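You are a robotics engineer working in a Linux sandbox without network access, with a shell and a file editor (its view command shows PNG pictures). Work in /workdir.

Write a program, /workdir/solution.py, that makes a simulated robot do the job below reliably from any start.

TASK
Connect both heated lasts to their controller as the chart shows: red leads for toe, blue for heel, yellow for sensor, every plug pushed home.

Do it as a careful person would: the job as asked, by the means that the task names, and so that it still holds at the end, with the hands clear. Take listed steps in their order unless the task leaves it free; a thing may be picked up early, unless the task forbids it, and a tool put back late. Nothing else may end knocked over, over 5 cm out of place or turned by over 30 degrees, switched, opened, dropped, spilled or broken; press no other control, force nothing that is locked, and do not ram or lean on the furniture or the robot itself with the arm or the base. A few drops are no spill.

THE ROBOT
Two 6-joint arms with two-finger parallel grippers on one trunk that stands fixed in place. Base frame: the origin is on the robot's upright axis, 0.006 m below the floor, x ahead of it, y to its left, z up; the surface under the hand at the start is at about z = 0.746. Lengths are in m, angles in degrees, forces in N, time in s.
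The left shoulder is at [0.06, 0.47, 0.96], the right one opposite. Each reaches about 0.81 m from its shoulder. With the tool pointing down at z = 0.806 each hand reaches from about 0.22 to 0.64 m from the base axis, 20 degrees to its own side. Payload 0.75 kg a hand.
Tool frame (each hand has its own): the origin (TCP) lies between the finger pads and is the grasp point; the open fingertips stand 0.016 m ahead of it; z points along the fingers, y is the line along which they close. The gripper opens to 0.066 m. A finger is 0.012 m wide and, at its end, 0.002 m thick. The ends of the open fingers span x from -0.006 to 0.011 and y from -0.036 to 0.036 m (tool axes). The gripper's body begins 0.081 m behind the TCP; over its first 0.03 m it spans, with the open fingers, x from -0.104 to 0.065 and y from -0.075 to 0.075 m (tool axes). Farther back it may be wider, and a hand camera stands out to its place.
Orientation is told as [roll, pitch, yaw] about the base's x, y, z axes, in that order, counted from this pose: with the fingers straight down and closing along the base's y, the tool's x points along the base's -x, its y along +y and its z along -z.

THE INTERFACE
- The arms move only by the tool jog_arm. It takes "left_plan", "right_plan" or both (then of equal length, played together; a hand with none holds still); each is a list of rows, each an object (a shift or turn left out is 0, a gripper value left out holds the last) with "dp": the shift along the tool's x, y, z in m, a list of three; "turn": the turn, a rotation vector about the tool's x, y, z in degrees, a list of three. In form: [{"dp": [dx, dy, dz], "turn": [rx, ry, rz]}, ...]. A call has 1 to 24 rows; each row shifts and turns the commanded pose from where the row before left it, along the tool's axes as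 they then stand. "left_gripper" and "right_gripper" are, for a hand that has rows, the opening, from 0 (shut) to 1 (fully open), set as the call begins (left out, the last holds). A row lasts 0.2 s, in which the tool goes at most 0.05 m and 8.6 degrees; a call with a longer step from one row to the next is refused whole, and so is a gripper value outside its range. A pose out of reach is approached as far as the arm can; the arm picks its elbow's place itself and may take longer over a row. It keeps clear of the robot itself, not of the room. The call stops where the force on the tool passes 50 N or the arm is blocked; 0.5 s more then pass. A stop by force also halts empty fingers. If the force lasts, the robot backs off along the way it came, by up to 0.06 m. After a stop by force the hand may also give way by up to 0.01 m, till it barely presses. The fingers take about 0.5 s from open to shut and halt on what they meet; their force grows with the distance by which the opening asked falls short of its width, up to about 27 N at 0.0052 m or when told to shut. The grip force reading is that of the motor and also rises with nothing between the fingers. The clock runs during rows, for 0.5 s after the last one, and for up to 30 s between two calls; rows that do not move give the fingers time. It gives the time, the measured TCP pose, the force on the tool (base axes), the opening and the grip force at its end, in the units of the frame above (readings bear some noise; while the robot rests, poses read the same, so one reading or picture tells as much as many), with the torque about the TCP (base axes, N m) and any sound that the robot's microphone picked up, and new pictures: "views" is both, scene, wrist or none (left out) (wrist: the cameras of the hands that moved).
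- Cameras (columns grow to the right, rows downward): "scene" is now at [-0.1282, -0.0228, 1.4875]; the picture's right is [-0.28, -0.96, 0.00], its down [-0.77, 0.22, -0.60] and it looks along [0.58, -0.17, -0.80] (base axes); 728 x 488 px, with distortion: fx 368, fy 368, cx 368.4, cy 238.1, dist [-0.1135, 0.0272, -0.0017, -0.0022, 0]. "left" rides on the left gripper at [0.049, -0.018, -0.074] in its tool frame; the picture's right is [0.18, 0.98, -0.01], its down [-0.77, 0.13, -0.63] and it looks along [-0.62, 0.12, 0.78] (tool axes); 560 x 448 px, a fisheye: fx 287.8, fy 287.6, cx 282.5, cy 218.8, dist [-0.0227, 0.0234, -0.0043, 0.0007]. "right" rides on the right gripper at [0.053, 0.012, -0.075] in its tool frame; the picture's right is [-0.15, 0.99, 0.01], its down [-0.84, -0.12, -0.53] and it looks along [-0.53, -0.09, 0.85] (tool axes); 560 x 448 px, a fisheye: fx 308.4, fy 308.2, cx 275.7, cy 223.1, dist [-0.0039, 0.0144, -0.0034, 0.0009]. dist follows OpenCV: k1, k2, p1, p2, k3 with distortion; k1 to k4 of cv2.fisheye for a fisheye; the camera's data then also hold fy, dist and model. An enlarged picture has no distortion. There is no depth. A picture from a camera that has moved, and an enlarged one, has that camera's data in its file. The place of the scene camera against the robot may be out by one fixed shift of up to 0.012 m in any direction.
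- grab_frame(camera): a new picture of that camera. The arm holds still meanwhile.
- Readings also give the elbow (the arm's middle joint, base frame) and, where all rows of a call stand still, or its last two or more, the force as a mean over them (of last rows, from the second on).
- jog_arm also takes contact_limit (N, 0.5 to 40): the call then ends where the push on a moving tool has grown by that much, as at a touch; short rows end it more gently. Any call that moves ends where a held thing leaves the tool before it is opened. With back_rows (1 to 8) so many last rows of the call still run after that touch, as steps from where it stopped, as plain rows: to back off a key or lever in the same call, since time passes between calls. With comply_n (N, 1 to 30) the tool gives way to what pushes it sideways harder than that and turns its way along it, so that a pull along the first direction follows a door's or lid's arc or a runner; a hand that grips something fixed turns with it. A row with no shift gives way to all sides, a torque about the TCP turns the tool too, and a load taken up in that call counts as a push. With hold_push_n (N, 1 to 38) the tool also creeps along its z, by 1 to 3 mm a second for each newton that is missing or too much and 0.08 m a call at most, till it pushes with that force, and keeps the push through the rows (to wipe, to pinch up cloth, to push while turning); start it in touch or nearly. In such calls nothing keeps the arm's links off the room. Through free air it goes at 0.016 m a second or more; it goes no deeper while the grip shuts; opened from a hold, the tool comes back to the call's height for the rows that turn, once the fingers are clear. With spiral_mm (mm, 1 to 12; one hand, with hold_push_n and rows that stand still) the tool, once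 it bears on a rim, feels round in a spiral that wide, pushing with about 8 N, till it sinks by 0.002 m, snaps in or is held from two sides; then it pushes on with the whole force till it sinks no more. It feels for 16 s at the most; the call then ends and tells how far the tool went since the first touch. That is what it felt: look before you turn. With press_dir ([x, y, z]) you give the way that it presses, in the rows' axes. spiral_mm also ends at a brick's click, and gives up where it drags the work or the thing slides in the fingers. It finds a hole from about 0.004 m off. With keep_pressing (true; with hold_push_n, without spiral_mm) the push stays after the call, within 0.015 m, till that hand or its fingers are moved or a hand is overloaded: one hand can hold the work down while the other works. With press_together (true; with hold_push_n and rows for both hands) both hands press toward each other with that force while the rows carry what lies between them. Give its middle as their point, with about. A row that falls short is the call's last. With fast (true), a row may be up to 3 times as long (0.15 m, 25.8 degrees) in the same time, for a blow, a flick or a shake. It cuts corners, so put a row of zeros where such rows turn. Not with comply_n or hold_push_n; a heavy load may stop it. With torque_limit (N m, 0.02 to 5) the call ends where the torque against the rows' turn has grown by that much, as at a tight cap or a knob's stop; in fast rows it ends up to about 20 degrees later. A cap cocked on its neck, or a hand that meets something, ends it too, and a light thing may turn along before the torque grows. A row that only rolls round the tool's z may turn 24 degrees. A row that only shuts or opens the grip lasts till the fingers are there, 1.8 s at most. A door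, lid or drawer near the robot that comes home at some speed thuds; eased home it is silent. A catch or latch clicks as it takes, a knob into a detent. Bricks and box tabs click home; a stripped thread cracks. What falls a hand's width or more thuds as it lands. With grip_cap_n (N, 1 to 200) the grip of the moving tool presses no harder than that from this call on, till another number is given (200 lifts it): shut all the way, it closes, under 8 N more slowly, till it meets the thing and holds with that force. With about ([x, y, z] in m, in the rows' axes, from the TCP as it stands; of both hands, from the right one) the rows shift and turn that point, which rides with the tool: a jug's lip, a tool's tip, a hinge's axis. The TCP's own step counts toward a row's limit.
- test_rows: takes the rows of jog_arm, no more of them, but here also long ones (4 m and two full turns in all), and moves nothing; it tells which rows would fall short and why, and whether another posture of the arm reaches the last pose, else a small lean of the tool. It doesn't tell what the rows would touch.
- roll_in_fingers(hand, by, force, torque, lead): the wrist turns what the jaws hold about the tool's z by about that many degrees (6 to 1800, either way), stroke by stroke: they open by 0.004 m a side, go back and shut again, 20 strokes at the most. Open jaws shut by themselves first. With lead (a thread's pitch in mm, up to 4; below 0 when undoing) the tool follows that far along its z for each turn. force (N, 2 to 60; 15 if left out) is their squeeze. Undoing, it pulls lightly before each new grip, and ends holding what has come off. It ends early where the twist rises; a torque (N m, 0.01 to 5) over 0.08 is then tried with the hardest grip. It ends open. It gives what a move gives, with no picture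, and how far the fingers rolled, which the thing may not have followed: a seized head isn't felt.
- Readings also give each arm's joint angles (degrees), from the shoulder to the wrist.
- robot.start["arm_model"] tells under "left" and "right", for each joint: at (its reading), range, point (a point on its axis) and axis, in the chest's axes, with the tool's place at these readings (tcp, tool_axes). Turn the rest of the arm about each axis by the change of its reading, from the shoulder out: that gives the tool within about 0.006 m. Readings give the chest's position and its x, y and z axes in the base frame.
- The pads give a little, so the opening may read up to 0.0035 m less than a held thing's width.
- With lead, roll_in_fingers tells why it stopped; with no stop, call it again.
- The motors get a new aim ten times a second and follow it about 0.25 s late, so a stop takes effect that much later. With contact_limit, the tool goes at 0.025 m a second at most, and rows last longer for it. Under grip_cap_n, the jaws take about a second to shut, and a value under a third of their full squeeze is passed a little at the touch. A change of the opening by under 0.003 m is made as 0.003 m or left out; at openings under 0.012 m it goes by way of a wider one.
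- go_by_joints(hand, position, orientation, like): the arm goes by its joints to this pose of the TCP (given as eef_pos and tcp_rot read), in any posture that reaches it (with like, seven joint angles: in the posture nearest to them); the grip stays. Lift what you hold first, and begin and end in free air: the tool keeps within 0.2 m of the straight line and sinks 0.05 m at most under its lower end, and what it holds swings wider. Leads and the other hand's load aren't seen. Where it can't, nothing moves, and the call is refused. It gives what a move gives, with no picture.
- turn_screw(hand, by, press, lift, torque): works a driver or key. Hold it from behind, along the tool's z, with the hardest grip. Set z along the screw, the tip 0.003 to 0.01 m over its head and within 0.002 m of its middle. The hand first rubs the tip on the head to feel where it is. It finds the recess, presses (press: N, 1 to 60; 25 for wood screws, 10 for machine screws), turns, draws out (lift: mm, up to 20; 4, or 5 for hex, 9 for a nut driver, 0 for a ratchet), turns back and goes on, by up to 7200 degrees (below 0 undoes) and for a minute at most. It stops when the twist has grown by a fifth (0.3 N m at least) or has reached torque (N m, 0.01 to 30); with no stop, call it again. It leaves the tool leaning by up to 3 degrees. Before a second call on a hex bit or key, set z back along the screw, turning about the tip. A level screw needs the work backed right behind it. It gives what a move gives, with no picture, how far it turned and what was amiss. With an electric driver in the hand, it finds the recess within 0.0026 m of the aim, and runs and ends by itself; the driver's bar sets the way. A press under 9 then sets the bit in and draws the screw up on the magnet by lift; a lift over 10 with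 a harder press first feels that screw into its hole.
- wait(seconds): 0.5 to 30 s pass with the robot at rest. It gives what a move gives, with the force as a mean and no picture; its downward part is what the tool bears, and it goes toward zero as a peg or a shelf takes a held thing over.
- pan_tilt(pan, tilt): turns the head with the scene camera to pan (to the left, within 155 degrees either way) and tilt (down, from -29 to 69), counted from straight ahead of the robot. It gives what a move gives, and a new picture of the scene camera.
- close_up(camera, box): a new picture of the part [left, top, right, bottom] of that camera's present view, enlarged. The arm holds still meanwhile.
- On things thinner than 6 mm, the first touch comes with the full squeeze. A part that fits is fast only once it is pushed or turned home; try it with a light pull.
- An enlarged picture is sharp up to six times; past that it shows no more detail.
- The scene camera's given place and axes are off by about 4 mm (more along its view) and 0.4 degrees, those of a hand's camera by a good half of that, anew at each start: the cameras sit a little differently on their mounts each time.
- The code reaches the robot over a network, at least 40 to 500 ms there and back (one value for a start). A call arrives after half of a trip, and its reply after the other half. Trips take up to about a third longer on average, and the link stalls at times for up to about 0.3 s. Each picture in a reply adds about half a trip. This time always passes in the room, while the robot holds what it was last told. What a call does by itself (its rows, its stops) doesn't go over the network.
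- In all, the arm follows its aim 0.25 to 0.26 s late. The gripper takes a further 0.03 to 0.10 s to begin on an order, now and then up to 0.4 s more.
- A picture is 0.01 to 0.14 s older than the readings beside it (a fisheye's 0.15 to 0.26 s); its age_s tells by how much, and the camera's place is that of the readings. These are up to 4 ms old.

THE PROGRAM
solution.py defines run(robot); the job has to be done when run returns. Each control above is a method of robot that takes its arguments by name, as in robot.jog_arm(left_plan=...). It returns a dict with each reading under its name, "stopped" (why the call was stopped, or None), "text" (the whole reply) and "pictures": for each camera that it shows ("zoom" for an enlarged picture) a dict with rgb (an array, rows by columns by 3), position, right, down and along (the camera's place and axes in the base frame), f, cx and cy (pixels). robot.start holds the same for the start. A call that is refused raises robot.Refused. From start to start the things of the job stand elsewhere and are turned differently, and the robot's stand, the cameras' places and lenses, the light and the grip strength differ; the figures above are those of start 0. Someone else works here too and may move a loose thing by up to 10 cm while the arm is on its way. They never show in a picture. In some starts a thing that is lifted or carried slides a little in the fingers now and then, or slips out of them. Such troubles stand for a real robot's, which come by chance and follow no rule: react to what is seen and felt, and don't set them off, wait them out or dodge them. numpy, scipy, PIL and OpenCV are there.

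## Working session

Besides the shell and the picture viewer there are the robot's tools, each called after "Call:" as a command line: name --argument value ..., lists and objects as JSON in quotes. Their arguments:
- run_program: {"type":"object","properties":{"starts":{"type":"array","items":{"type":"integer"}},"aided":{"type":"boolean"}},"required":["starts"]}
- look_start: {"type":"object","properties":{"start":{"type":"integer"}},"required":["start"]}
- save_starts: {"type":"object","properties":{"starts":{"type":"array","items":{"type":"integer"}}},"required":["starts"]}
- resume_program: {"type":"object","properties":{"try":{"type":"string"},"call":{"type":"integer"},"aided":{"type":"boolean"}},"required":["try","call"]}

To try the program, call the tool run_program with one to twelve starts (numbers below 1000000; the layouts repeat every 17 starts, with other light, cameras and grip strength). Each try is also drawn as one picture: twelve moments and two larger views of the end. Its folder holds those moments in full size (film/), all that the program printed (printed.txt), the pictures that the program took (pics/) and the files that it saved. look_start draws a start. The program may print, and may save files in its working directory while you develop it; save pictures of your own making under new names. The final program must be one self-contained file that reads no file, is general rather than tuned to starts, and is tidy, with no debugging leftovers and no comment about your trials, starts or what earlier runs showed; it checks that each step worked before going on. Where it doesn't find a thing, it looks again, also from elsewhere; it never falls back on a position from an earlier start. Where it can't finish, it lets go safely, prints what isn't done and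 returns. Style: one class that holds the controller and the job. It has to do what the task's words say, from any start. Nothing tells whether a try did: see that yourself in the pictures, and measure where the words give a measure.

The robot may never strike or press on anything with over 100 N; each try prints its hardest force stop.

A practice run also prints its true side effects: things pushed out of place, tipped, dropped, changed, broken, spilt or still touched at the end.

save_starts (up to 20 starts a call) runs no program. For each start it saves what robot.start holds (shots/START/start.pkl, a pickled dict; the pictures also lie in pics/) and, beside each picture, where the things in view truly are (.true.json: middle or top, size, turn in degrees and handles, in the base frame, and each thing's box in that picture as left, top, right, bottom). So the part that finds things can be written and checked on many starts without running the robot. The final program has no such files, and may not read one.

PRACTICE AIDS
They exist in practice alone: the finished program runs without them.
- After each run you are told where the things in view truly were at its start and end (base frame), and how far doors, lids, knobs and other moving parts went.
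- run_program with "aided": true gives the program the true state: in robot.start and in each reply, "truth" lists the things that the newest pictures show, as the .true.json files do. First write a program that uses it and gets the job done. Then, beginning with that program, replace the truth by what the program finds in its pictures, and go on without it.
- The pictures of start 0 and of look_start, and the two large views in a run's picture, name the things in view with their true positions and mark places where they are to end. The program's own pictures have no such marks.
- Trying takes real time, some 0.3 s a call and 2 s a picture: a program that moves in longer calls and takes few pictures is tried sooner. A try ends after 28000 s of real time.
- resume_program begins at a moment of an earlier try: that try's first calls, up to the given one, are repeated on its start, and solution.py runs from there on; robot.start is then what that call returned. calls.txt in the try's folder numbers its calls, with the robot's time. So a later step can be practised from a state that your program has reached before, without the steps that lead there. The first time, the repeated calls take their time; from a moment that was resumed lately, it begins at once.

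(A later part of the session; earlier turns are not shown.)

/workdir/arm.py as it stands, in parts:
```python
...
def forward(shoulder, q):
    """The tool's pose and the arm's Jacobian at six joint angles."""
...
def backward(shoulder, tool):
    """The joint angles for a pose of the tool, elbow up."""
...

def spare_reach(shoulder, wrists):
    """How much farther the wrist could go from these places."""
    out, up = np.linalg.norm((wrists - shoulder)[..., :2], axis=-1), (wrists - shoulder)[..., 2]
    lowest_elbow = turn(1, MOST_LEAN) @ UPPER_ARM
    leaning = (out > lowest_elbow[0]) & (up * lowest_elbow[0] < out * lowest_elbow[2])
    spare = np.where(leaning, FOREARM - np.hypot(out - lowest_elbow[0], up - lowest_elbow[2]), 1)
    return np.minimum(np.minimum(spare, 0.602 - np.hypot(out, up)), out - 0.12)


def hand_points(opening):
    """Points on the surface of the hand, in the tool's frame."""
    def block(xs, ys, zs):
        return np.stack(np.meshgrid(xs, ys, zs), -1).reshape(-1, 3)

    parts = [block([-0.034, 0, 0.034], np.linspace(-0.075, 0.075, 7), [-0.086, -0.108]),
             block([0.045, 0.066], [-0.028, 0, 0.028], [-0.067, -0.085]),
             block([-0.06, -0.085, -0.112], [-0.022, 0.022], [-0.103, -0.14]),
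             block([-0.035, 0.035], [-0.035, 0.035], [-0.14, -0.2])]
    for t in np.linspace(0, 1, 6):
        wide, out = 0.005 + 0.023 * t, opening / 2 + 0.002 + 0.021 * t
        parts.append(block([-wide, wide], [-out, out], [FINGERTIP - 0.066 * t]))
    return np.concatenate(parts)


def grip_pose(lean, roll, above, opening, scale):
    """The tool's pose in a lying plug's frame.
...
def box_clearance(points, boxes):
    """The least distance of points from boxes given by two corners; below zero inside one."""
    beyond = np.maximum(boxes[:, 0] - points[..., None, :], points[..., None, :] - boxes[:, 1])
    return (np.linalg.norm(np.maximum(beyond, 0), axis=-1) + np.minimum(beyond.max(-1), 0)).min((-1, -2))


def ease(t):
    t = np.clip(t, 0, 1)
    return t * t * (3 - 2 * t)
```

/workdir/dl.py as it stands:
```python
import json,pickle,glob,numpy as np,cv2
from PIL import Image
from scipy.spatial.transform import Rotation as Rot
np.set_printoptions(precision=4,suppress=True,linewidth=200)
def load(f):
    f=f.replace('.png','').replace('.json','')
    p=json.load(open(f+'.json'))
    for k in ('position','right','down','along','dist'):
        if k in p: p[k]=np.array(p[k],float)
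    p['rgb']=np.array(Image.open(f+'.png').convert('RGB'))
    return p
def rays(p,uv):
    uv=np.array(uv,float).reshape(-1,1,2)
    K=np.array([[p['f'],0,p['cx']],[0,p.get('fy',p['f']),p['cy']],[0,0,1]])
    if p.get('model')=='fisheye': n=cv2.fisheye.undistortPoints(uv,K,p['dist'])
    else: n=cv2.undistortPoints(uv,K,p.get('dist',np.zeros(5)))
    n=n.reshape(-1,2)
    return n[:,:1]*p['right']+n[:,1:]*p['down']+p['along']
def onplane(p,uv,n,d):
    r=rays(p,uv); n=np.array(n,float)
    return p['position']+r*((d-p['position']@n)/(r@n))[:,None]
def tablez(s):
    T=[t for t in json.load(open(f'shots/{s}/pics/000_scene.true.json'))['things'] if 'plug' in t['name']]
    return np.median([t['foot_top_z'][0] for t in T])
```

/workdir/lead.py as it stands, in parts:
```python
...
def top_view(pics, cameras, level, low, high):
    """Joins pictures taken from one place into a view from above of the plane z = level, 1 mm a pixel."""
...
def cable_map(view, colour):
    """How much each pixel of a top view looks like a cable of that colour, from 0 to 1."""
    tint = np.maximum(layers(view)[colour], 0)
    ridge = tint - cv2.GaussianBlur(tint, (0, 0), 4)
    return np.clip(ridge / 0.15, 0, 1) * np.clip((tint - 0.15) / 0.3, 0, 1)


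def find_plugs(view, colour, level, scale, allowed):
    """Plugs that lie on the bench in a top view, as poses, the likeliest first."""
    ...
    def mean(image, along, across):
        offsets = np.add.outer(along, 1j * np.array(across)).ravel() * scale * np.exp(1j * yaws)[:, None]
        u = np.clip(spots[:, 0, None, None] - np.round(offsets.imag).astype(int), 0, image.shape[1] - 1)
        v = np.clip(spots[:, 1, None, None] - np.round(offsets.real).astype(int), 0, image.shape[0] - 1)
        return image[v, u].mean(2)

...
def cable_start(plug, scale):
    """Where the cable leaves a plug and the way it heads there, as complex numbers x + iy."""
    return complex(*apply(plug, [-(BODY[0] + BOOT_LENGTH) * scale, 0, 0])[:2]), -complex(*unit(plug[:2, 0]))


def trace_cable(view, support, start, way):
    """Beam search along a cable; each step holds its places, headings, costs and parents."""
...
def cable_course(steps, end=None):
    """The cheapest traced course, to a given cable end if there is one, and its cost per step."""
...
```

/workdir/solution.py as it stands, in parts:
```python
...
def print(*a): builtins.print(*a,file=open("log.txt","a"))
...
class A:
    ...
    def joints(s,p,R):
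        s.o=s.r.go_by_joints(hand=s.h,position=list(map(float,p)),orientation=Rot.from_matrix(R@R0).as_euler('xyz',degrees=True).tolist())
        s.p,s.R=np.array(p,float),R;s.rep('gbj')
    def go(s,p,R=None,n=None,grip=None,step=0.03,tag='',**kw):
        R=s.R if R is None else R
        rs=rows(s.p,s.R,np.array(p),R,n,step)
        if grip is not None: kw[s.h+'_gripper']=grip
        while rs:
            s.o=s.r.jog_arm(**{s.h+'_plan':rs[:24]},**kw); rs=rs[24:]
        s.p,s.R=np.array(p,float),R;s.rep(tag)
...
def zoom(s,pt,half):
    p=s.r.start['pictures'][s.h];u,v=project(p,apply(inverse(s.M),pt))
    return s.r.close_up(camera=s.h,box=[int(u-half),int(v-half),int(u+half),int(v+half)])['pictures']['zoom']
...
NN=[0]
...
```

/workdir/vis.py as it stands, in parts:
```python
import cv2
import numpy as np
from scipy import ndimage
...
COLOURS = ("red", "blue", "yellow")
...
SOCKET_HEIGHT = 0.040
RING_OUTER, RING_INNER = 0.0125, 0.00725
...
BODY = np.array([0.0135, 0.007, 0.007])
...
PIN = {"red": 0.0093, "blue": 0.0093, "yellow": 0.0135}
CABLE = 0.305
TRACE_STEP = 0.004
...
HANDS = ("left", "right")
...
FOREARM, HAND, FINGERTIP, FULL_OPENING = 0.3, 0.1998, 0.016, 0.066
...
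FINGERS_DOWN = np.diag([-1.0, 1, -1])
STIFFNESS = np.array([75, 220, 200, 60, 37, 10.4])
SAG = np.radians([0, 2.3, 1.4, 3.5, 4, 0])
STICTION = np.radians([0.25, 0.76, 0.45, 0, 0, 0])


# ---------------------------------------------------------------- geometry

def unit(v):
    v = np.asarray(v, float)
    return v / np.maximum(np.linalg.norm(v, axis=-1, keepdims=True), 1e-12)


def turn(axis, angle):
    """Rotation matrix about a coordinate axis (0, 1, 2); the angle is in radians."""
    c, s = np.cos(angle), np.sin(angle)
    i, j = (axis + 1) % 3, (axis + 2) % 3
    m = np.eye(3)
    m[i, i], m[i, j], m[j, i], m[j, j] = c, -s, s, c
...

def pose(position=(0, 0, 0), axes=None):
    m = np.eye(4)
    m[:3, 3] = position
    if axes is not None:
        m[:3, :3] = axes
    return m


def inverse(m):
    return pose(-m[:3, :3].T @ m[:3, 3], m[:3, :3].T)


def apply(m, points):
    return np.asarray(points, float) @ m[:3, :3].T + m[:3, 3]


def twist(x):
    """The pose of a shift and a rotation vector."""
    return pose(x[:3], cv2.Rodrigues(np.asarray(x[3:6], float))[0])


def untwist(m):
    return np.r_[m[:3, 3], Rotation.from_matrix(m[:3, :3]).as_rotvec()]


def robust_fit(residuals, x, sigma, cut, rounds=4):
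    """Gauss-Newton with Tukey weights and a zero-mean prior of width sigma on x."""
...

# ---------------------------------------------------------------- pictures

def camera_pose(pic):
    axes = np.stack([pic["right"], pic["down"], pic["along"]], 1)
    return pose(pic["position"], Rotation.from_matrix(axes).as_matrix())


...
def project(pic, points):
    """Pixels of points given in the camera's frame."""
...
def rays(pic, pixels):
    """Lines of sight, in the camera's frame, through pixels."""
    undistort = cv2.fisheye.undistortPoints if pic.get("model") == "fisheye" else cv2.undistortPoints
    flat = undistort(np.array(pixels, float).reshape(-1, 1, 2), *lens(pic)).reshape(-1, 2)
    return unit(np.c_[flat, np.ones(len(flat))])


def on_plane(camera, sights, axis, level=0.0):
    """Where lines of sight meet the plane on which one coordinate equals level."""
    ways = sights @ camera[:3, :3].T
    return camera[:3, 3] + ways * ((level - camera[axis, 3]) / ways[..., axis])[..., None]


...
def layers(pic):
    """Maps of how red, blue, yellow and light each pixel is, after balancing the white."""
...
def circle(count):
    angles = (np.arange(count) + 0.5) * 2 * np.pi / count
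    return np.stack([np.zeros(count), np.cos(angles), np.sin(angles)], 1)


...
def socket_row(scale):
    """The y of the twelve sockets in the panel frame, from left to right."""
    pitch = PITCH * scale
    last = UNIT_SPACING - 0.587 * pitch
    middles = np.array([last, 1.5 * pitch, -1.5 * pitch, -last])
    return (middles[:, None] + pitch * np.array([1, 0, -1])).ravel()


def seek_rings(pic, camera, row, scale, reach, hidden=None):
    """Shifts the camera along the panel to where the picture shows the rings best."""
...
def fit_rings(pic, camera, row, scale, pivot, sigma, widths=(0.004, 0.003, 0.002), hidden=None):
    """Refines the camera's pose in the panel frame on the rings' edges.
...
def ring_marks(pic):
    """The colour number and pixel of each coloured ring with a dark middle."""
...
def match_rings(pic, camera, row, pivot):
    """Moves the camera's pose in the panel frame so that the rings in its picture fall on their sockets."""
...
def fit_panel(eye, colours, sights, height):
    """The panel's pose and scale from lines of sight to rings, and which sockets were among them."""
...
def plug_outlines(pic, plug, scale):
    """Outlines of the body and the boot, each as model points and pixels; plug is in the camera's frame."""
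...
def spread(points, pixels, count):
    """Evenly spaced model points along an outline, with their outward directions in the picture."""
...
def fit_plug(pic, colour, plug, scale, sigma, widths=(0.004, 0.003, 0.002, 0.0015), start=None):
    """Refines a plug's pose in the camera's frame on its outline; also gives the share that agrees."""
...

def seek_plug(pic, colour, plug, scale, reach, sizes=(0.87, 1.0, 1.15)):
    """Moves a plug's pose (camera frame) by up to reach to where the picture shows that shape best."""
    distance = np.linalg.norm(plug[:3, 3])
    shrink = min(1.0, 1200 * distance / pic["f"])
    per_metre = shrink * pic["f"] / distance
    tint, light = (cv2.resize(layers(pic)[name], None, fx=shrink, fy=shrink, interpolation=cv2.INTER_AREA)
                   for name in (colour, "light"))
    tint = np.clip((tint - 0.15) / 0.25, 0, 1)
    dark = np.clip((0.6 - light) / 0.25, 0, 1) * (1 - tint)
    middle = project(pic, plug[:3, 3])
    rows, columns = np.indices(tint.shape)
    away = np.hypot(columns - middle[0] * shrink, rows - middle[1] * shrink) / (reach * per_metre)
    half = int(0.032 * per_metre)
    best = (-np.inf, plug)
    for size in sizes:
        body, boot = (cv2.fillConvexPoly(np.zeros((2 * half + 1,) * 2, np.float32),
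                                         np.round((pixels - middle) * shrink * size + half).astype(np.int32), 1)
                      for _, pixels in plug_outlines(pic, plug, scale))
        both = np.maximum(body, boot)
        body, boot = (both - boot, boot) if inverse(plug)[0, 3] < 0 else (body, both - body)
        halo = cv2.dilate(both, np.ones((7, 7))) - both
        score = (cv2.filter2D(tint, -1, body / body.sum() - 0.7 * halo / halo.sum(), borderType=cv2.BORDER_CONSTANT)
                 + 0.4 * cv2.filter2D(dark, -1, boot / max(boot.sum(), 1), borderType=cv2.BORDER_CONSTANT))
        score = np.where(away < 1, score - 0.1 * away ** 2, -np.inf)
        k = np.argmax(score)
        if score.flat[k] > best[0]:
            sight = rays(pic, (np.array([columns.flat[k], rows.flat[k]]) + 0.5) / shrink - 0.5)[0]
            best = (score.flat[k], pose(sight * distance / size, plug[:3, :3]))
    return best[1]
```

```bash
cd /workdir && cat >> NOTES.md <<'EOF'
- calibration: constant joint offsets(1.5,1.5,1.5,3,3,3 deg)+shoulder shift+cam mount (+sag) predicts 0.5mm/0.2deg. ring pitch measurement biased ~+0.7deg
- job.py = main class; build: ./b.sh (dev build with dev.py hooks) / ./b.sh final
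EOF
python - <<'EOF'
s=open('/workdir/vis.py').read()
s=s.replace('import cv2\n','import itertools\nfrom types import SimpleNamespace\n\nimport cv2\n',1)
s=s.replace('''STICTION = np.radians([0.25, 0.76, 0.45, 0, 0, 0])
''','''STICTION = np.radians([0.25, 0.76, 0.45, 0, 0, 0])
# How far off the shoulder's place, the joints' zeros, their sag and the camera's mount may be.
ERROR_WIDTHS = np.r_[[0.01] * 3, np.radians([1.5, 1.5, 1.5, 3, 3, 3, 1, 1.5, 1.5, 4, 4, 1]), [0.002] * 3, [0.004] * 3]
PARKED = {"left": (0.3, 0.5, 1.06), "right": (0.3, -0.5, 1.06)}
OPENING = 0.028

# What the hands keep clear of: the robot's own deck (base frame) and the equipment (panel frame).
DECK = np.array([[[-1, -1, 0], [0.182, 1, 0.835]]])
UNITS = np.array([[[0, -0.158, -1], [0.13, 0.158, 0.085]],
                  [[0, -0.425, -1], [0.11, 0.425, 0.057]],
                  [[0.01, 0.17, -1], [0.1, 0.425, 0.15]],
                  [[0.01, -0.425, -1], [0.1, -0.17, 0.15]],
                  [[0.13, -0.23, -1], [0.4, 1, 0.4]]])
BENCH_FRONT, BENCH_SIDE = -0.28, 0.47
''')
open('/workdir/vis.py','w').write(s)
EOF
cat > job.py <<'EOF'


# ---------------------------------------------------------------- the job

class Wiring:
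    """Drives the two arms and plugs the six leads in."""

    def __init__(self, robot):
        self.robot, self.state = robot, robot.start
        self.lenses = dict(robot.start["pictures"])
        self.arms = {hand: SimpleNamespace(
            shoulder=np.add(robot.start["chest position"], robot.start["arm_model"][hand]["point"][1]),
            mount=inverse(self.read_pose(hand)) @ camera_pose(self.lenses[hand]),
            errors=np.zeros(len(ERROR_WIDTHS)), bias=np.zeros(6), stiction=STICTION.copy(),
            command=None, held=None) for hand in HANDS}
        self.panel = self.scale = self.row = self.bench = None
        self.home = set()
        self.setbacks = np.zeros(12)
        self.heard = ""
        self.clutter = np.zeros((0, 3))

    # ------------------------------------------------------------ where the hands are

    def read_pose(self, hand):
        axes = Rotation.from_euler("xyz", self.state[f"{hand}_tcp_rot"], degrees=True).as_matrix()
        return pose(self.state[f"{hand}_eef_pos"], axes @ FINGERS_DOWN)

    def read_joints(self, hand):
        return backward(self.arms[hand].shoulder, self.read_pose(hand))

    def true_shoulder(self, hand):
        return self.arms[hand].shoulder + self.arms[hand].errors[:3]

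    def tool(self, hand):
        arm = self.arms[hand]
        return true_tool(arm.shoulder, self.read_joints(hand), arm.errors)

    def mount(self, hand):
        return self.arms[hand].mount @ twist(self.arms[hand].errors[15:])

    def camera(self, hand):
        return self.tool(hand) @ self.mount(hand)

    def joints_for(self, hand, tool):
        """What the joints read when the tool truly has that pose."""
        shoulder, errors = self.true_shoulder(hand), self.arms[hand].errors
        q = backward(shoulder, tool) - errors[3:9]
        return q - errors[9:15] * forward(shoulder, q)[1][2]

    # ------------------------------------------------------------ moving

    def send(self, hand, path, opening=None):
        """Plays motor aims, one a row; raises RuntimeError if the arm is stopped on the way."""
        arm = self.arms[hand]
        aims = [arm.command]
        for q in path:
            size = row_count(forward(arm.shoulder, aims[-1])[0], forward(arm.shoulder, q)[0])
            aims.extend(np.linspace(aims[-1], q, int(size / 1.15) + 2)[1:])
        aims.append(aims[-1])
        poses = [forward(arm.shoulder, q)[0] for q in aims]
        steps = [untwist(inverse(a) @ b) for a, b in itertools.pairwise(poses)]
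        grip = {} if opening is None else {f"{hand}_gripper": opening / FULL_OPENING}
        for first in range(0, len(steps), 24):
            rows = [{"dp": x[:3].tolist(), "turn": np.degrees(x[3:]).tolist()} for x in steps[first:first + 24]]
            self.state = self.robot.jog_arm(**{f"{hand}_plan": rows}, **grip)
            self.heard += "".join(line for line in self.state["text"].splitlines() if line.startswith("heard"))
            arm.command = aims[first + len(rows)]
            if self.state["stopped"]:
                arm.command = self.read_joints(hand)
                raise RuntimeError(self.state["stopped"])

    def aim(self, hand, q, way):
        """The motor aims that bring the soft, sticky joints to q when they move that way."""
        arm = self.arms[hand]
        return q + SAG * forward(arm.shoulder, q)[1][2] + arm.bias + arm.stiction * way

    def follow(self, hand, poses, pace=1.0, opening=None):
        """Moves through true poses of the tool, easing in and out, and learns from what it misses by."""
        arm = self.arms[hand]
        path = np.array([self.read_joints(hand)] + [self.joints_for(hand, tool) for tool in poses])
        marks = np.cumsum([0] + [row_count(a, b) + 1e-6 for a, b in itertools.pairwise([self.tool(hand), *poses])])
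        legs = int(marks[-1] / pace / 18) + 1
        count = int(marks[-1] / pace / legs) + 5
        speeds = np.minimum(np.minimum(np.arange(1, count + 1) / 3, np.arange(count, 0, -1) / 5), 1)
        shares = speeds / speeds.sum()
        for leg in range(legs):
            places = (leg + np.r_[0, np.cumsum(shares)]) * marks[-1] / legs
            qs = np.stack([np.interp(places, marks, angles) for angles in path.T], 1)
            ways = np.clip(np.diff(qs, axis=0) / shares[:, None] / np.radians(0.04), -1, 1)
            self.send(hand, [self.aim(hand, q, way) for q, way in zip(qs, [ways[0], *ways])], opening)
        miss = path[-1] - self.read_joints(hand)
        if np.abs(miss[:3]).max() < np.radians(0.7):
            miss[:3] *= np.abs(path[-1] - path[0])[:3] > np.radians(0.15)
            arm.bias += 0.35 * np.clip(miss, -0.015, 0.015)
            arm.stiction[:3] += 0.08 * (miss * ways[-1])[:3]

    def move(self, hand, tool, opening=None):
        self.follow(hand, [tool], 0.4, opening)

    def grip(self, hand, opening):
        self.send(hand, [self.arms[hand].command] * 3, opening)

    def relax(self, hand):
        """Takes the push off the joints."""
        self.send(hand, np.linspace(self.arms[hand].command, self.aim(hand, self.read_joints(hand), 0), 5)[1:])

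    def push(self, hand, force, point):
        """Aims the motors so that a point of the tool presses with that force."""
        q, tool = self.read_joints(hand), self.tool(hand)
        ahead = self.joints_for(hand, pose(0.003 * unit(force)) @ tool)
        jacobian = forward(self.true_shoulder(hand), backward(self.true_shoulder(hand), tool))[1]
        torques = jacobian.T @ np.r_[force, np.cross(tool[:3, :3] @ point, force)]
        aim = self.aim(hand, ahead, np.clip((ahead - q) / np.radians(0.1), -1, 1)) + torques / STIFFNESS
        self.send(hand, np.linspace(self.arms[hand].command, aim, 4)[1:])

    def clearance(self, points):
        return np.minimum(box_clearance(apply(inverse(self.panel), points), UNITS), box_clearance(points, DECK))

    def travel(self, hand, goal, opening=None, anchor=None, margin=0.025):
        """Goes to a pose over an arc that clears the equipment and the leads and keeps a plugged lead slack."""
        shoulder, start, held = self.true_shoulder(hand), self.tool(hand), self.arms[hand].held
        first, last = backward(shoulder, start), backward(shoulder, goal)
        t = np.linspace(0, 1, 31)
        progress, bulge = ease((t - 0.08) / 0.84), ease(t / 0.3) * ease((1 - t) / 0.3)
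        line = [pose(start[:3, 3] + s * (goal - start)[:3, 3], forward(shoulder, first + s * (last - first))[0][:3, :3])
                for s in progress]
        shape = np.r_[hand_points(OPENING), [apply(np.eye(4) if held is None else held, [0.028, 0, 0])]]
        points = np.array([apply(tool, shape) for tool in line])
        wrists, tips = np.array([apply(tool, [[0, 0, -HAND], [0, 0, 0]]) for tool in line]).swapaxes(0, 1)

        def lack(room, wanted):
            ends = np.minimum(np.where(t < 0.5, room[0], room[-1]), wanted)
            return np.max(ends + (wanted - ends) * bulge ** 2 - room)

        def cost(shift):
            shifts = np.outer(bulge, shift)
            moved = points + shifts[:, None]
            slack = 0 if anchor is None else lack(CABLE - np.linalg.norm(tips + shifts - anchor, axis=1), 0.03)
            return (np.linalg.norm(shift * [1.5, 1.5, 1]) + 30 * lack(self.clearance(moved), margin)
                    + 10 * lack(moved[..., 2].min(1) - self.bench, 0.085 if held is None else 0.06)
                    + 40 * lack(spare_reach(shoulder, wrists + shifts), 0.005) + 5 * slack)

        shift = min((np.array([x, 0, z]) for x in np.arange(-0.12, 0.07, 0.02) for z in np.arange(0, 0.19, 0.02)), key=cost)
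        self.follow(hand, [pose(b * shift) @ tool for b, tool in zip(bulge, line)][1:], 1 if held is None else 0.8, opening)

    def park(self, hand):
        arm, parked = self.arms[hand], pose(PARKED[hand], FINGERS_DOWN)
        if self.panel is not None:
            self.travel(hand, parked)
        self.state = self.robot.go_by_joints(hand=hand, position=list(PARKED[hand]), orientation=[0, 0, 0],
                                             like=[0, -20, 0, 110, 0, 90, 0])
        arm.command = backward(arm.shoulder, parked)

    # ------------------------------------------------------------ looking

    def picture(self, camera):
        return self.robot.grab_frame(camera=camera)["pictures"][camera]

    def close_up(self, camera, points):
        """An enlarged picture that holds these points of the camera's frame."""
        pixels = project(self.lenses[camera], points)
        size = np.array(self.lenses[camera]["rgb"].shape[1::-1])
        low = np.clip(pixels.min(0), 0, size - 60)
        high = np.clip(pixels.max(0), low + 60, size)
        return self.robot.close_up(camera=camera, box=[int(x) for x in (*low, *high)])["pictures"]["zoom"]

    def look_at(self, hand, point):
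        """An enlarged picture round a point of the tool's frame."""
        middle = apply(inverse(self.mount(hand)), point)
        return self.close_up(hand, middle + 0.3 * middle[2] * np.array([[1, 1, 0], [-1, -1, 0]]))

    def turn_head(self, pan, tilt):
        self.state = self.robot.pan_tilt(pan=pan, tilt=tilt)
        self.lenses["scene"] = self.state["pictures"]["scene"]

    def bench_pictures(self):
        to_camera = inverse(camera_pose(self.lenses["scene"]))
        return [self.close_up("scene", apply(to_camera, [[0.2, left, 0.74], [0.2, right, 0.74],
                                                         [0.7, left, 0.8], [0.7, right, 0.8]]))
                for left, right in ((0.6, 0.15), (0.2, -0.28), (-0.22, -0.66))]

    def find_panel(self):
        """Finds the row of sockets, turning the head if the first view does not show enough of it."""
        for pan, tilt in ((-4, 50), (6, 46), (-14, 46), (-4, 56)):
            self.turn_head(pan, tilt)
            pics = self.bench_pictures()
            marks = [(k, camera_pose(pic)[:3, :3] @ rays(pic, pixel)[0]) for pic in pics for k, pixel in ring_marks(pic)]
            found = marks and fit_panel(np.array(pics[0]["position"]), *map(np.array, zip(*marks)), 0.782)
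            if found and len(found[2]) >= 9:
                self.panel, self.scale = found[:2]
                self.row = socket_row(self.scale)
                self.bench = self.panel[2, 3] - SOCKET_HEIGHT * self.scale
                return
        raise RuntimeError("the sockets were not found")

    def calibrate(self, hand):
        """Looks at the sockets from several postures to learn how the arm's readings are off."""
        arm, sightings = self.arms[hand], []
        side = np.sign(arm.shoulder[1])
        views = ((0.25, 40, 0, 0), (0.1, 45, 25, 45), (0.07, 50, 10, -40), (0.27, 25, -15, -45), (0.24, 30, 5, 60),
                 (0.12, 35, 30, 0), (0.26, 50, -20, 10), (0.2, 45, 20, -20), (0.14, 50, 15, 20), (0.28, 40, 20, 30))

        def residuals(errors):
            mount = arm.mount @ twist(errors[15:])
            return np.ravel([untwist(inverse(place) @ true_tool(arm.shoulder, q, errors) @ mount @ seen)
                             / [0.0012, 0.001, 0.001, 0.005, 0.03, 0.006] for q, seen, place in sightings])

        for y, lean, roll, spin in views:
            lean, roll, spin = np.radians([lean, -side * roll, side * spin])
            axes = turn(0, roll) @ turn(1, -lean) @ FINGERS_DOWN @ turn(2, spin)
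            tool = self.panel @ pose([-0.04, side * y, 0.02], axes) @ pose([0, 0, -0.09])
            tool = pose(self.panel[:3, 0] * min(self.clearance(apply(tool, hand_points(FULL_OPENING))) - 0.05, 0)) @ tool
            if len(sightings) == 6 or not np.isfinite(self.posture_cost(hand, tool)):
                continue
            self.travel(hand, tool, FULL_OPENING, margin=0.045)
            pic, pivot = self.picture(hand), [0, side * y, 0]
            camera = match_rings(pic, inverse(self.panel) @ self.camera(hand), self.row, pivot)
            if camera is None:
                continue
            camera, shares = fit_rings(pic, camera, self.row, self.scale, pivot, [0.01, 0.01, 0.01, 0.05, 0.08, 0.05])
            if (shares > 0.4).sum() >= 3:
                middle = pose([0, np.average(self.row, weights=shares ** 2), 0])
                sightings.append((self.read_joints(hand), inverse(camera) @ middle, self.panel @ middle))
                for cut in (80, 25, 8, 4):
                    arm.errors = robust_fit(residuals, arm.errors, ERROR_WIDTHS, cut, 1)
        self.park(hand)
        if len(sightings) < 2:
            raise RuntimeError(f"the {hand} hand's camera did not find the sockets")

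    def socket_pose(self, socket):
        """The pose of a plug that is home in that socket."""
        return self.panel @ pose([-BODY[0] * self.scale, self.row[socket], 0])

    def loose_plugs(self, view, colour):
        def in_front(places):
            local = apply(inverse(self.panel), places)
            return (local[:, 0] < -0.004) | ((np.abs(local[:, 1]) > 0.45) & (local[:, 0] < 0.1))

        return find_plugs(view, colour, self.bench + BODY[2] * self.scale, self.scale, in_front)

    def hand_view(self, hand, place, reach):
        level = self.bench + BODY[2] * self.scale
        return top_view([self.picture(hand)], [self.camera(hand)], level, place - reach, place + reach)

    def survey(self, thorough):
        """The leads as they lie now; if thorough, the hands also look where the head cannot."""
        pics = self.bench_pictures()
        view = top_view(pics, [camera_pose(pic) for pic in pics], self.bench + BODY[2] * self.scale,
                        (0.14, -0.68), (0.72, 0.62))
        for pic in pics:
            for k, pixel in ring_marks(pic):
                spot = on_plane(inverse(self.panel) @ camera_pose(pic), rays(pic, pixel), 0)[0]
                self.home -= {n for n in range(k, 12, 3) if np.hypot(spot[1] - self.row[n], spot[2]) < 0.003}
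        plugs = {colour: self.loose_plugs(view, colour) for colour in COLOURS}
        leads = self.join_ends(view, plugs)
        if thorough:
            self.search(plugs, [lead.course[-1] for lead in leads if len(lead.ends) == 1])
            leads = self.join_ends(view, plugs)
        self.clutter = other_things(view, leads, self.bench, self.panel)
        return leads

    def search(self, plugs, hints):
        """Adds the plugs that the hands' cameras find, first where the cables lead and then along the bench."""
        along = apply(self.panel, [[-0.22, y, 0] for y in (0.35, 0.1, -0.1, -0.35)])
        for x, y, _ in [*hints, *along]:
            if sum(map(len, plugs.values())) + len(self.home) >= 12:
                return
            hand = HANDS[int(y < 0)]
            tool = pose([np.clip(x, 0.27, 0.42), np.clip(y, -0.55, 0.55), self.bench + 0.19], FINGERS_DOWN)
            if np.isfinite(self.posture_cost(hand, tool)):
                self.travel(hand, tool, FULL_OPENING)
                view = self.hand_view(hand, tool[:3, 3], 0.2)
                for colour, known in plugs.items():
                    known += [plug for plug in self.loose_plugs(view, colour)
                              if all(np.linalg.norm((plug - other)[:3, 3]) > 0.018 for other in known)]
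                self.park(hand)

    def join_ends(self, view, plugs):
        """Pairs loose plugs and filled sockets into leads by following the cables."""
        leads, eye = [], view["position"]
        for k, colour in enumerate(COLOURS):
            ends = [SimpleNamespace(plug=plug, socket=None, start=cable_start(plug, self.scale)) for plug in plugs[colour]]
            for socket in self.home & set(range(k, 12, 3)):
                plug = self.socket_pose(socket)
                shown = pose(eye + (plug[:3, 3] - eye) * view["f"] / 1000 / (eye[2] - plug[2, 3]), plug[:3, :3])
                ends.append(SimpleNamespace(plug=plug, socket=socket, start=cable_start(shown, self.scale)))
            for pair, course in pair_ends(view, colour, ends):
                leads.append(SimpleNamespace(colour=colour, ends=pair, course=lift_course(course, pair, eye, self.bench)))
        return leads

    # ------------------------------------------------------------ planning

    def posture_cost(self, hand, tool, opening=OPENING):
        """How awkward a pose of the tool is; infinite if it is out of reach or touches something."""
        spare = spare_reach(self.true_shoulder(hand), apply(tool, [0, 0, -HAND]))
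        if spare < 0.003:
            return np.inf
        points = apply(tool, hand_points(opening))
        room = min(self.clearance(points[:-FINGER_POINTS]), self.clearance(points[-FINGER_POINTS:]) + 0.004)
        q = np.degrees(self.joints_for(hand, tool))
        twisted = max(abs(q[3]), abs(q[5]))
        if room < 0.005 or twisted > 170 or not 10 < q[4] < 122 or points[:-FINGER_POINTS, 2].min() < self.bench + 0.018:
            return np.inf
        return (max(1 - spare / 0.02, 0) ** 2 * 2 + max(1 - room / 0.015, 0) * 1.5
                + max(twisted - 155, 0) / 10 + max(22 - q[4], 0) / 12)

    def best_roll(self, hand, socket, held):
        """The cost and the roll about the pin with which a plug held so is best put in."""
        side = np.sign(apply(inverse(self.panel), self.arms[hand].shoulder)[1] - self.row[socket])
        lever = abs(apply(inverse(self.panel), self.arms[hand].shoulder)[1] - self.row[socket])
        options = []
        for roll in -side * np.radians([0, 10, 20, 28, 35, 42]):
            tool = self.socket_pose(socket) @ pose(axes=turn(0, roll)) @ inverse(held)
            cost = max(self.posture_cost(hand, pose(-self.panel[:3, 0] * back) @ tool, 0.016) for back in (0.002, 0.045))
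            options.append((cost + (roll / 0.6) ** 2 + 4 * max(lever - 0.35, 0), roll))
        return min(options)

    def crowding(self, tool, things):
        """How much of what lies round a plug is in the way of the hand."""
        local = apply(inverse(tool), things)
        depth = np.clip(FINGERTIP - local[:, 2], 0, None)
        gaps = np.abs(local[:, :2]) - np.c_[0.005 + 0.35 * depth, OPENING / 2 + 0.002 + 0.32 * depth]
        gaps = np.maximum(gaps.max(1), local[:, 2] - FINGERTIP)
        camera = box_clearance(local[:, None], np.array([[[-0.034, -0.075, -0.11], [0.034, 0.075, -0.086]],
                                                         [[0.03, -0.028, -0.09], [0.066, 0.028, -0.066]]]))
        inside = np.clip(1 - np.minimum(gaps, camera) / 0.004, 0, 1)
        lowest = apply(tool, hand_points(OPENING))[:, 2].min()
        return 3 * np.max(inside * (things[:, 2] > lowest), initial=0)

    def grasp_cost(self, hand, plug, grasp, things):
        cost = self.posture_cost(hand, plug @ grasp)
        return cost + self.crowding(plug @ grasp, things) if np.isfinite(cost) else cost

    def plan_direct(self, plug, socket, things, rolls=(0, -10, 10)):
        """The cheapest hand and grasp that take a plug from where it lies straight into its socket."""
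        best = SimpleNamespace(cost=np.inf)
        for hand, lean in itertools.product(HANDS, (15, 20, 25, 30, 35, 40, 44)):
            if (hand, lean, socket) not in self.reach_costs:
                held = inverse(grip_pose(np.radians(lean), 0, 0.0015, OPENING, self.scale))
                self.reach_costs[hand, lean, socket] = self.best_roll(hand, socket, held)[0] + ((lean - 32) / 20) ** 2
            for roll in rolls:
                cost = self.reach_costs[hand, lean, socket] + abs(roll) / 10
                if cost < best.cost:
                    grasp = grip_pose(*np.radians([lean, roll]), 0.0005 if roll else 0.0015, OPENING, self.scale)
                    cost += self.grasp_cost(hand, plug, grasp, things)
                    if cost < best.cost:
                        best = SimpleNamespace(cost=cost, hand=hand, grasp=grasp, place=None)
        return best

    def plan_shift(self, lead, end, socket, things):
        """A grasp and a free place from which an awkwardly lying plug can then be taken properly."""
        course = lead.course if end is lead.ends[0] else lead.course[::-1]
        tethered = any(other.socket is not None for other in lead.ends)
        best = SimpleNamespace(cost=np.inf)
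        grasps = {}
        for hand, flip, lean, roll, above in itertools.product(
                HANDS, (0, np.pi), (-15, 0, 15, 30, 42), (0, -12, 12, -22, 22, -32, 32), (0.001, 0.0055)):
            if roll == 0 or above < 0.002:
                grasp = pose(axes=turn(2, flip)) @ grip_pose(*np.radians([lean, roll]), above, OPENING, self.scale)
                cost = self.grasp_cost(hand, end.plug, grasp, things) + (roll / 25) ** 2 + 60 * above + flip / 6 + abs(lean - 20) / 80
                if cost < grasps.get((hand, flip), (np.inf,))[0]:
                    level = pose(axes=turn(2, flip)) @ grip_pose(np.radians(lean), 0, 0.003, OPENING, self.scale)
                    grasps[hand, flip] = (cost, grasp, level)
        here = apply(inverse(self.panel), end.plug[:3, 3])
        for x, y, veer in itertools.product((-0.09, -0.125, -0.16, -0.2), np.arange(-0.24, 0.25, 0.04), (0, -0.8, 0.8)):
            spot = apply(self.panel, [x, here[1] + y, here[2]])
            outward = spot - course[len(course) // 2]
            place = pose(spot, turn(2, np.arctan2(outward[1], outward[0]) + veer))
            span = np.linalg.norm(spot - course[-1])
            if abs(here[1] + y) > BENCH_SIDE - 0.06 or (tethered and span > CABLE - 0.03):
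                continue
            gap = np.min(np.linalg.norm(things[:, :2] - spot[:2], axis=1), initial=1)
            cost = (4 * np.linalg.norm(spot - end.plug[:3, 3]) + 0.5 * abs(veer) + 3 * max(1 - gap / 0.035, 0)
                    + 0.3 * abs(untwist(inverse(end.plug) @ place)[5]) + 10 * max(0.17 - span, 0))
            if cost < best.cost:
                cost += self.plan_direct(place, socket, things, (0,)).cost
            for (hand, _), (first, grasp, level) in grasps.items():
                if cost + first < best.cost:
                    total = cost + first + self.posture_cost(hand, place @ level)
                    if total < best.cost:
                        best = SimpleNamespace(cost=total, hand=hand, grasp=grasp, place=place)
        best.cost += 1.5
        return best

    def sockets_for(self, lead, leads):
        """Each loose end of a lead with the socket that the chart gives it."""
        def left_of(item):
            return apply(inverse(self.panel), item)[..., 1].mean()

        loose = sorted((end for end in lead.ends if end.socket is None), key=lambda end: -left_of(end.plug[:3, 3]))
        filled = [end.socket for end in lead.ends if end.socket is not None]
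        if filled:
            return [(end, partner(filled[0])) for end in loose if partner(filled[0]) not in self.home]
        k = COLOURS.index(lead.colour)
        free = [(n, n + 3) for n in (k, k + 6) if not {n, n + 3} & self.home]
        others = [left_of(other.course) for other in leads if other.colour == lead.colour and other is not lead]
        if not free:
            return []
        pair = free[0] if left_of(lead.course) > np.mean(others or [0]) else free[-1]
        if len(loose) == 1 and left_of(loose[0].plug[:3, 3]) < left_of(lead.course):
            pair = pair[::-1]
        return list(zip(loose, pair))

    def choose(self, leads):
        """The next step: finish a begun lead, else begin the one nearest the sockets that lies free."""
        options = []
        for lead in leads:
            begun = any(end.socket is not None for end in lead.ends)
            nearest = max(apply(inverse(self.panel), end.plug[:3, 3])[0] for end in lead.ends)
            for end, socket in self.sockets_for(lead, leads):
                inner = socket in range(3, 9)
                delay = 2.5 * self.setbacks[socket] + (-8 if begun else -20 * nearest + 0.7 * inner + 4 * (len(lead.ends) < 2))
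                if self.setbacks[socket] < MOST_SETBACKS:
                    options.append((delay, lead, end, socket))
        best, least = None, np.inf
        for delay, lead, end, socket in sorted(options, key=lambda option: option[0]):
            things = np.concatenate([self.clutter] + [lead_points(other, end) for other in leads])
            step = self.plan_direct(end.plug, socket, things)
            if step.cost > 2.5 and delay + 2 < least:
                step = min(step, self.plan_shift(lead, end, socket, things), key=lambda plan: plan.cost)
            if delay + step.cost < least:
                anchors = [apply(other.plug, [-0.03, 0, 0]) for other in lead.ends if other.socket is not None]
                step.plug, step.colour, step.socket, step.anchor = end.plug, lead.colour, socket, next(iter(anchors), None)
                best, least = step, delay + step.cost
        return best

    # ------------------------------------------------------------ handling a plug

    def sight_plug(self, hand, colour, plug, reach):
        """Measures a lying plug anew with the hand's camera."""
        camera = self.camera(hand)
        pic = self.look_at(hand, apply(inverse(self.tool(hand)), plug[:3, 3]))
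        best, most = None, 0.4
        for yaw in np.radians([0, -18, 18]):
            guess = seek_plug(pic, colour, inverse(camera) @ plug @ pose(axes=turn(2, yaw)), self.scale, reach)
            found, share = fit_plug(pic, colour, guess, self.scale, [0.006, 0.006, 0.006, 0.1, 0.08, 0.12])
            if share > most:
                best, most = camera @ found, share
            if most > 0.65:
                break
        if best is None:
            raise RuntimeError("the plug is not where it was")
        return best

    def sight_held(self, hand, colour, loose=False):
        """Measures how the plug sits in the fingers, and gives the picture."""
        arm = self.arms[hand]
        if self.state[f"{hand}_opening"] < 0.008:
            raise RuntimeError("the plug is not in the fingers")
        pic = self.look_at(hand, arm.held[:3, 3])
        before = inverse(self.mount(hand)) @ arm.held
        best, most = fit_plug(pic, colour, before, self.scale, [0.002, 0.001, 0.002, 0.02, 0.04, 0.02], (0.002, 0.0015))
        for pitch in np.radians([0, -14, 14, -28, 28]):
            if most > 0.62 and not (loose and pitch == 0):
                break
            guess = seek_plug(pic, colour, before @ pose(axes=turn(1, pitch)), self.scale, 0.012)
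            found, share = fit_plug(pic, colour, guess, self.scale, [0.005, 0.003, 0.005, 0.04, 0.1, 0.04])
            if share > most + 0.03:
                best, most = found, share
        if most < 0.35:
            raise RuntimeError("the plug is not seen in the fingers")
        arm.held = self.mount(hand) @ best
        return pic

    def pick_up(self, step):
        """Homes in on a lying plug, takes it by its sides and lifts it."""
        hand, plug, arm = step.hand, step.plug, self.arms[step.hand]
        upward = unit(step.grasp[:3, 2] * [0, -1, -1])

        def over(height):
            return pose(plug[:3, 3], turn(2, np.arctan2(plug[1, 0], plug[0, 0]))) @ pose(height * upward) @ step.grasp

        self.travel(hand, over(0.04), OPENING)
        plug = self.sight_plug(hand, step.colour, plug, 0.018)
        if not np.isfinite(self.posture_cost(hand, over(0.002), give=0.003)):
            raise RuntimeError("the plug has shifted out of reach")
        self.move(hand, over(0.014))
        plug = self.sight_plug(hand, step.colour, plug, 0.008)
        self.move(hand, over(0))
        if np.linalg.norm((over(0) - self.tool(hand))[:3, 3]) > 0.0022:
            self.move(hand, over(0))
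        tool = self.tool(hand)
        axis = unit(plug[:3, 0] @ tool[:3, :3] * [1, 0, 1])
        across = [0, np.sign(plug[:3, 1] @ tool[:3, 1]), 0]
        arm.held = pose(apply(inverse(tool), plug[:3, 3]) * [1, 0, 1], np.c_[axis, across, np.cross(axis, across)])
        self.grip(hand, 0)
        if abs(self.state[f"{hand}_opening"] - 2 * BODY[1] * self.scale + 0.0007) > 0.002 and step.place is None:
            raise RuntimeError("the fingers did not close on the plug's sides")
        self.move(hand, pose(-0.008 * plug[:3, 0]) @ over(0.04))
        self.sight_held(hand, step.colour, loose=True)

    def put_down(self, hand, place, anchor=None):
        """Lays the held plug on the bench and lets go."""
        arm = self.arms[hand]
        tool = place @ inverse(arm.held)
        tool = pose([0, 0, max(self.bench + 0.002 - apply(tool, hand_points(OPENING))[:, 2].min(), 0.001)]) @ tool
        self.travel(hand, pose([0, 0, 0.035]) @ tool, anchor=anchor)
        self.move(hand, tool)
        self.let_go(hand)

    def let_go(self, hand):
        """Opens the fingers a little and draws them back and up."""
        self.grip(hand, OPENING - 0.003)
        self.arms[hand].held = None
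        tool = self.tool(hand)
        away = unit([0, 0, 0.8] - tool[:3, 2])
        self.follow(hand, [pose(distance * away) @ tool for distance in (0.02, 0.04, 0.06)], 0.4)

    def plug_in(self, step):
        """Brings the held plug's pin to its socket by sight and pushes it home."""
        hand, socket, arm = step.hand, step.socket, self.arms[step.hand]
        cost, roll = self.best_roll(hand, socket, arm.held, give=0.003)
        if not np.isfinite(cost):
            raise RuntimeError("the plug sits badly in the fingers")
        tip = pose([(BODY[0] + PIN[step.colour]) * self.scale, 0, 0])
        mouth = self.panel @ pose([0, self.row[socket], 0])

        def before(gap):
            return mouth @ pose([-gap, 0, 0], turn(0, roll)) @ inverse(arm.held @ tip)

        def offset():
            return (inverse(mouth) @ self.tool(hand) @ arm.held @ tip)[:3, 3]

        self.travel(hand, before(0.03), anchor=step.anchor)
        for _ in range(4):
            mouth = self.sight_socket(step, mouth, near=False)
            self.move(hand, before(0.012))
            mouth = self.sight_socket(step, mouth, near=True)
            for gap in (0.005, 0.0035, 0.0025, 0.0015):
                self.move(hand, before(gap))
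                if gap < 0.004 and np.linalg.norm(offset()[1:]) < 0.0008:
                    break
            if self.push_home(hand, before(-0.004), offset, PIN[step.colour] * self.scale):
                self.home.add(socket)
                self.let_go(hand)
                return
            self.move(hand, pose(-0.015 * mouth[:3, 0]) @ self.tool(hand))
            self.move(hand, before(0.028))
        raise RuntimeError("the pin did not go in")

    def sight_socket(self, step, mouth, near):
        """Measures the held plug and the socket's mouth in one picture."""
        hand, middle = step.hand, [0, self.row[step.socket], 0]
        pic = self.sight_held(hand, step.colour)
        hidden = np.zeros(pic["rgb"].shape[:2], np.float32)
        for _, outline in plug_outlines(pic, inverse(self.mount(hand)) @ self.arms[hand].held, self.scale):
            cv2.fillConvexPoly(hidden, outline.astype(np.int32), 1)
        hidden = cv2.dilate(hidden, np.ones((11, 11)))
        camera = pose(middle) @ inverse(mouth) @ self.camera(hand)
        if not near:
            camera = seek_rings(pic, camera, self.row, self.scale, 0.008, hidden)
        sigma = [0.00005 if near else 0.0005, 0.003, 0.003, 0.001, 0.001, 0.001]
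        camera, shares = fit_rings(pic, camera, self.row, self.scale, middle, sigma, hidden=hidden)
        return self.camera(hand) @ inverse(camera) @ pose(middle) if shares[step.socket] > 0.2 else mouth

    def push_home(self, hand, entered, offset, pin):
        """Pushes harder step by step until the plug snaps in; gives up if the pin stands beside the hole."""
        self.heard = ""
        try:
            self.follow(hand, [entered], 0.4, learn=False)
            for force in (6, 11, 15, 19, 23, 27, 31, 35):
                if "snap" in self.heard:
                    break
                self.push(hand, force * self.panel[:3, 0], self.arms[hand].held[:3, 3])
                if offset()[0] < 0.0012 or (offset()[0] < 0.003 and np.linalg.norm(offset()[1:]) > 0.003):
                    break
        except RuntimeError:
            pass
        self.relax(hand)
        return "snap" in self.heard

    def recover(self, hand):
        """After a setback, lays down what the hand holds and parks it."""
        arm = self.arms[hand]
        if arm.held is not None and self.state[f"{hand}_opening"] > 0.008:
            plug = self.tool(hand) @ arm.held
            if plug[2, 3] > self.bench + 0.02:
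                x, y, _ = apply(inverse(self.panel), plug[:3, 3])
                spot = apply(self.panel, [min(x, -0.09), y, (BODY[2] - SOCKET_HEIGHT) * self.scale])
                self.put_down(hand, pose(spot, turn(2, np.arctan2(plug[1, 0], plug[0, 0]))))
        if arm.held is not None:
            self.let_go(hand)

    def work(self):
        for hand in HANDS:
            self.park(hand)
        self.find_panel()
        for hand in HANDS:
            self.calibrate(hand)
        thorough = False
        while True:
            leads = self.survey(thorough)
            step = self.choose(leads)
            lost = any(len(lead.ends) == 1 and lead.ends[0].socket is not None for lead in leads)
            if len(self.home) == 12 or (thorough and step is None):
                return
            thorough = not thorough and (step is None or lost)
            if thorough:
                continue
            try:
                self.pick_up(step)
                if step.place is None:
                    self.plug_in(step)
                else:
                    self.setbacks[step.socket] += 0.5
                    self.put_down(step.hand, step.place, step.anchor)
            except RuntimeError:
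                self.setbacks[step.socket] += 1
                self.recover(step.hand)
            self.park(step.hand)


def run(robot):
    Wiring(robot).work()
EOF
python - <<'EOF'
s=open('/workdir/job.py').read()
s=s.replace("def posture_cost(self, hand, tool, opening=OPENING):","def posture_cost(self, hand, tool, opening=OPENING, give=0.0):")
s=s.replace("if spare < 0.003:","if spare + give < 0.003:").replace("if room < 0.005 or twisted > 170 or","if room + give < 0.005 or twisted > 168 + 2000 * give or")
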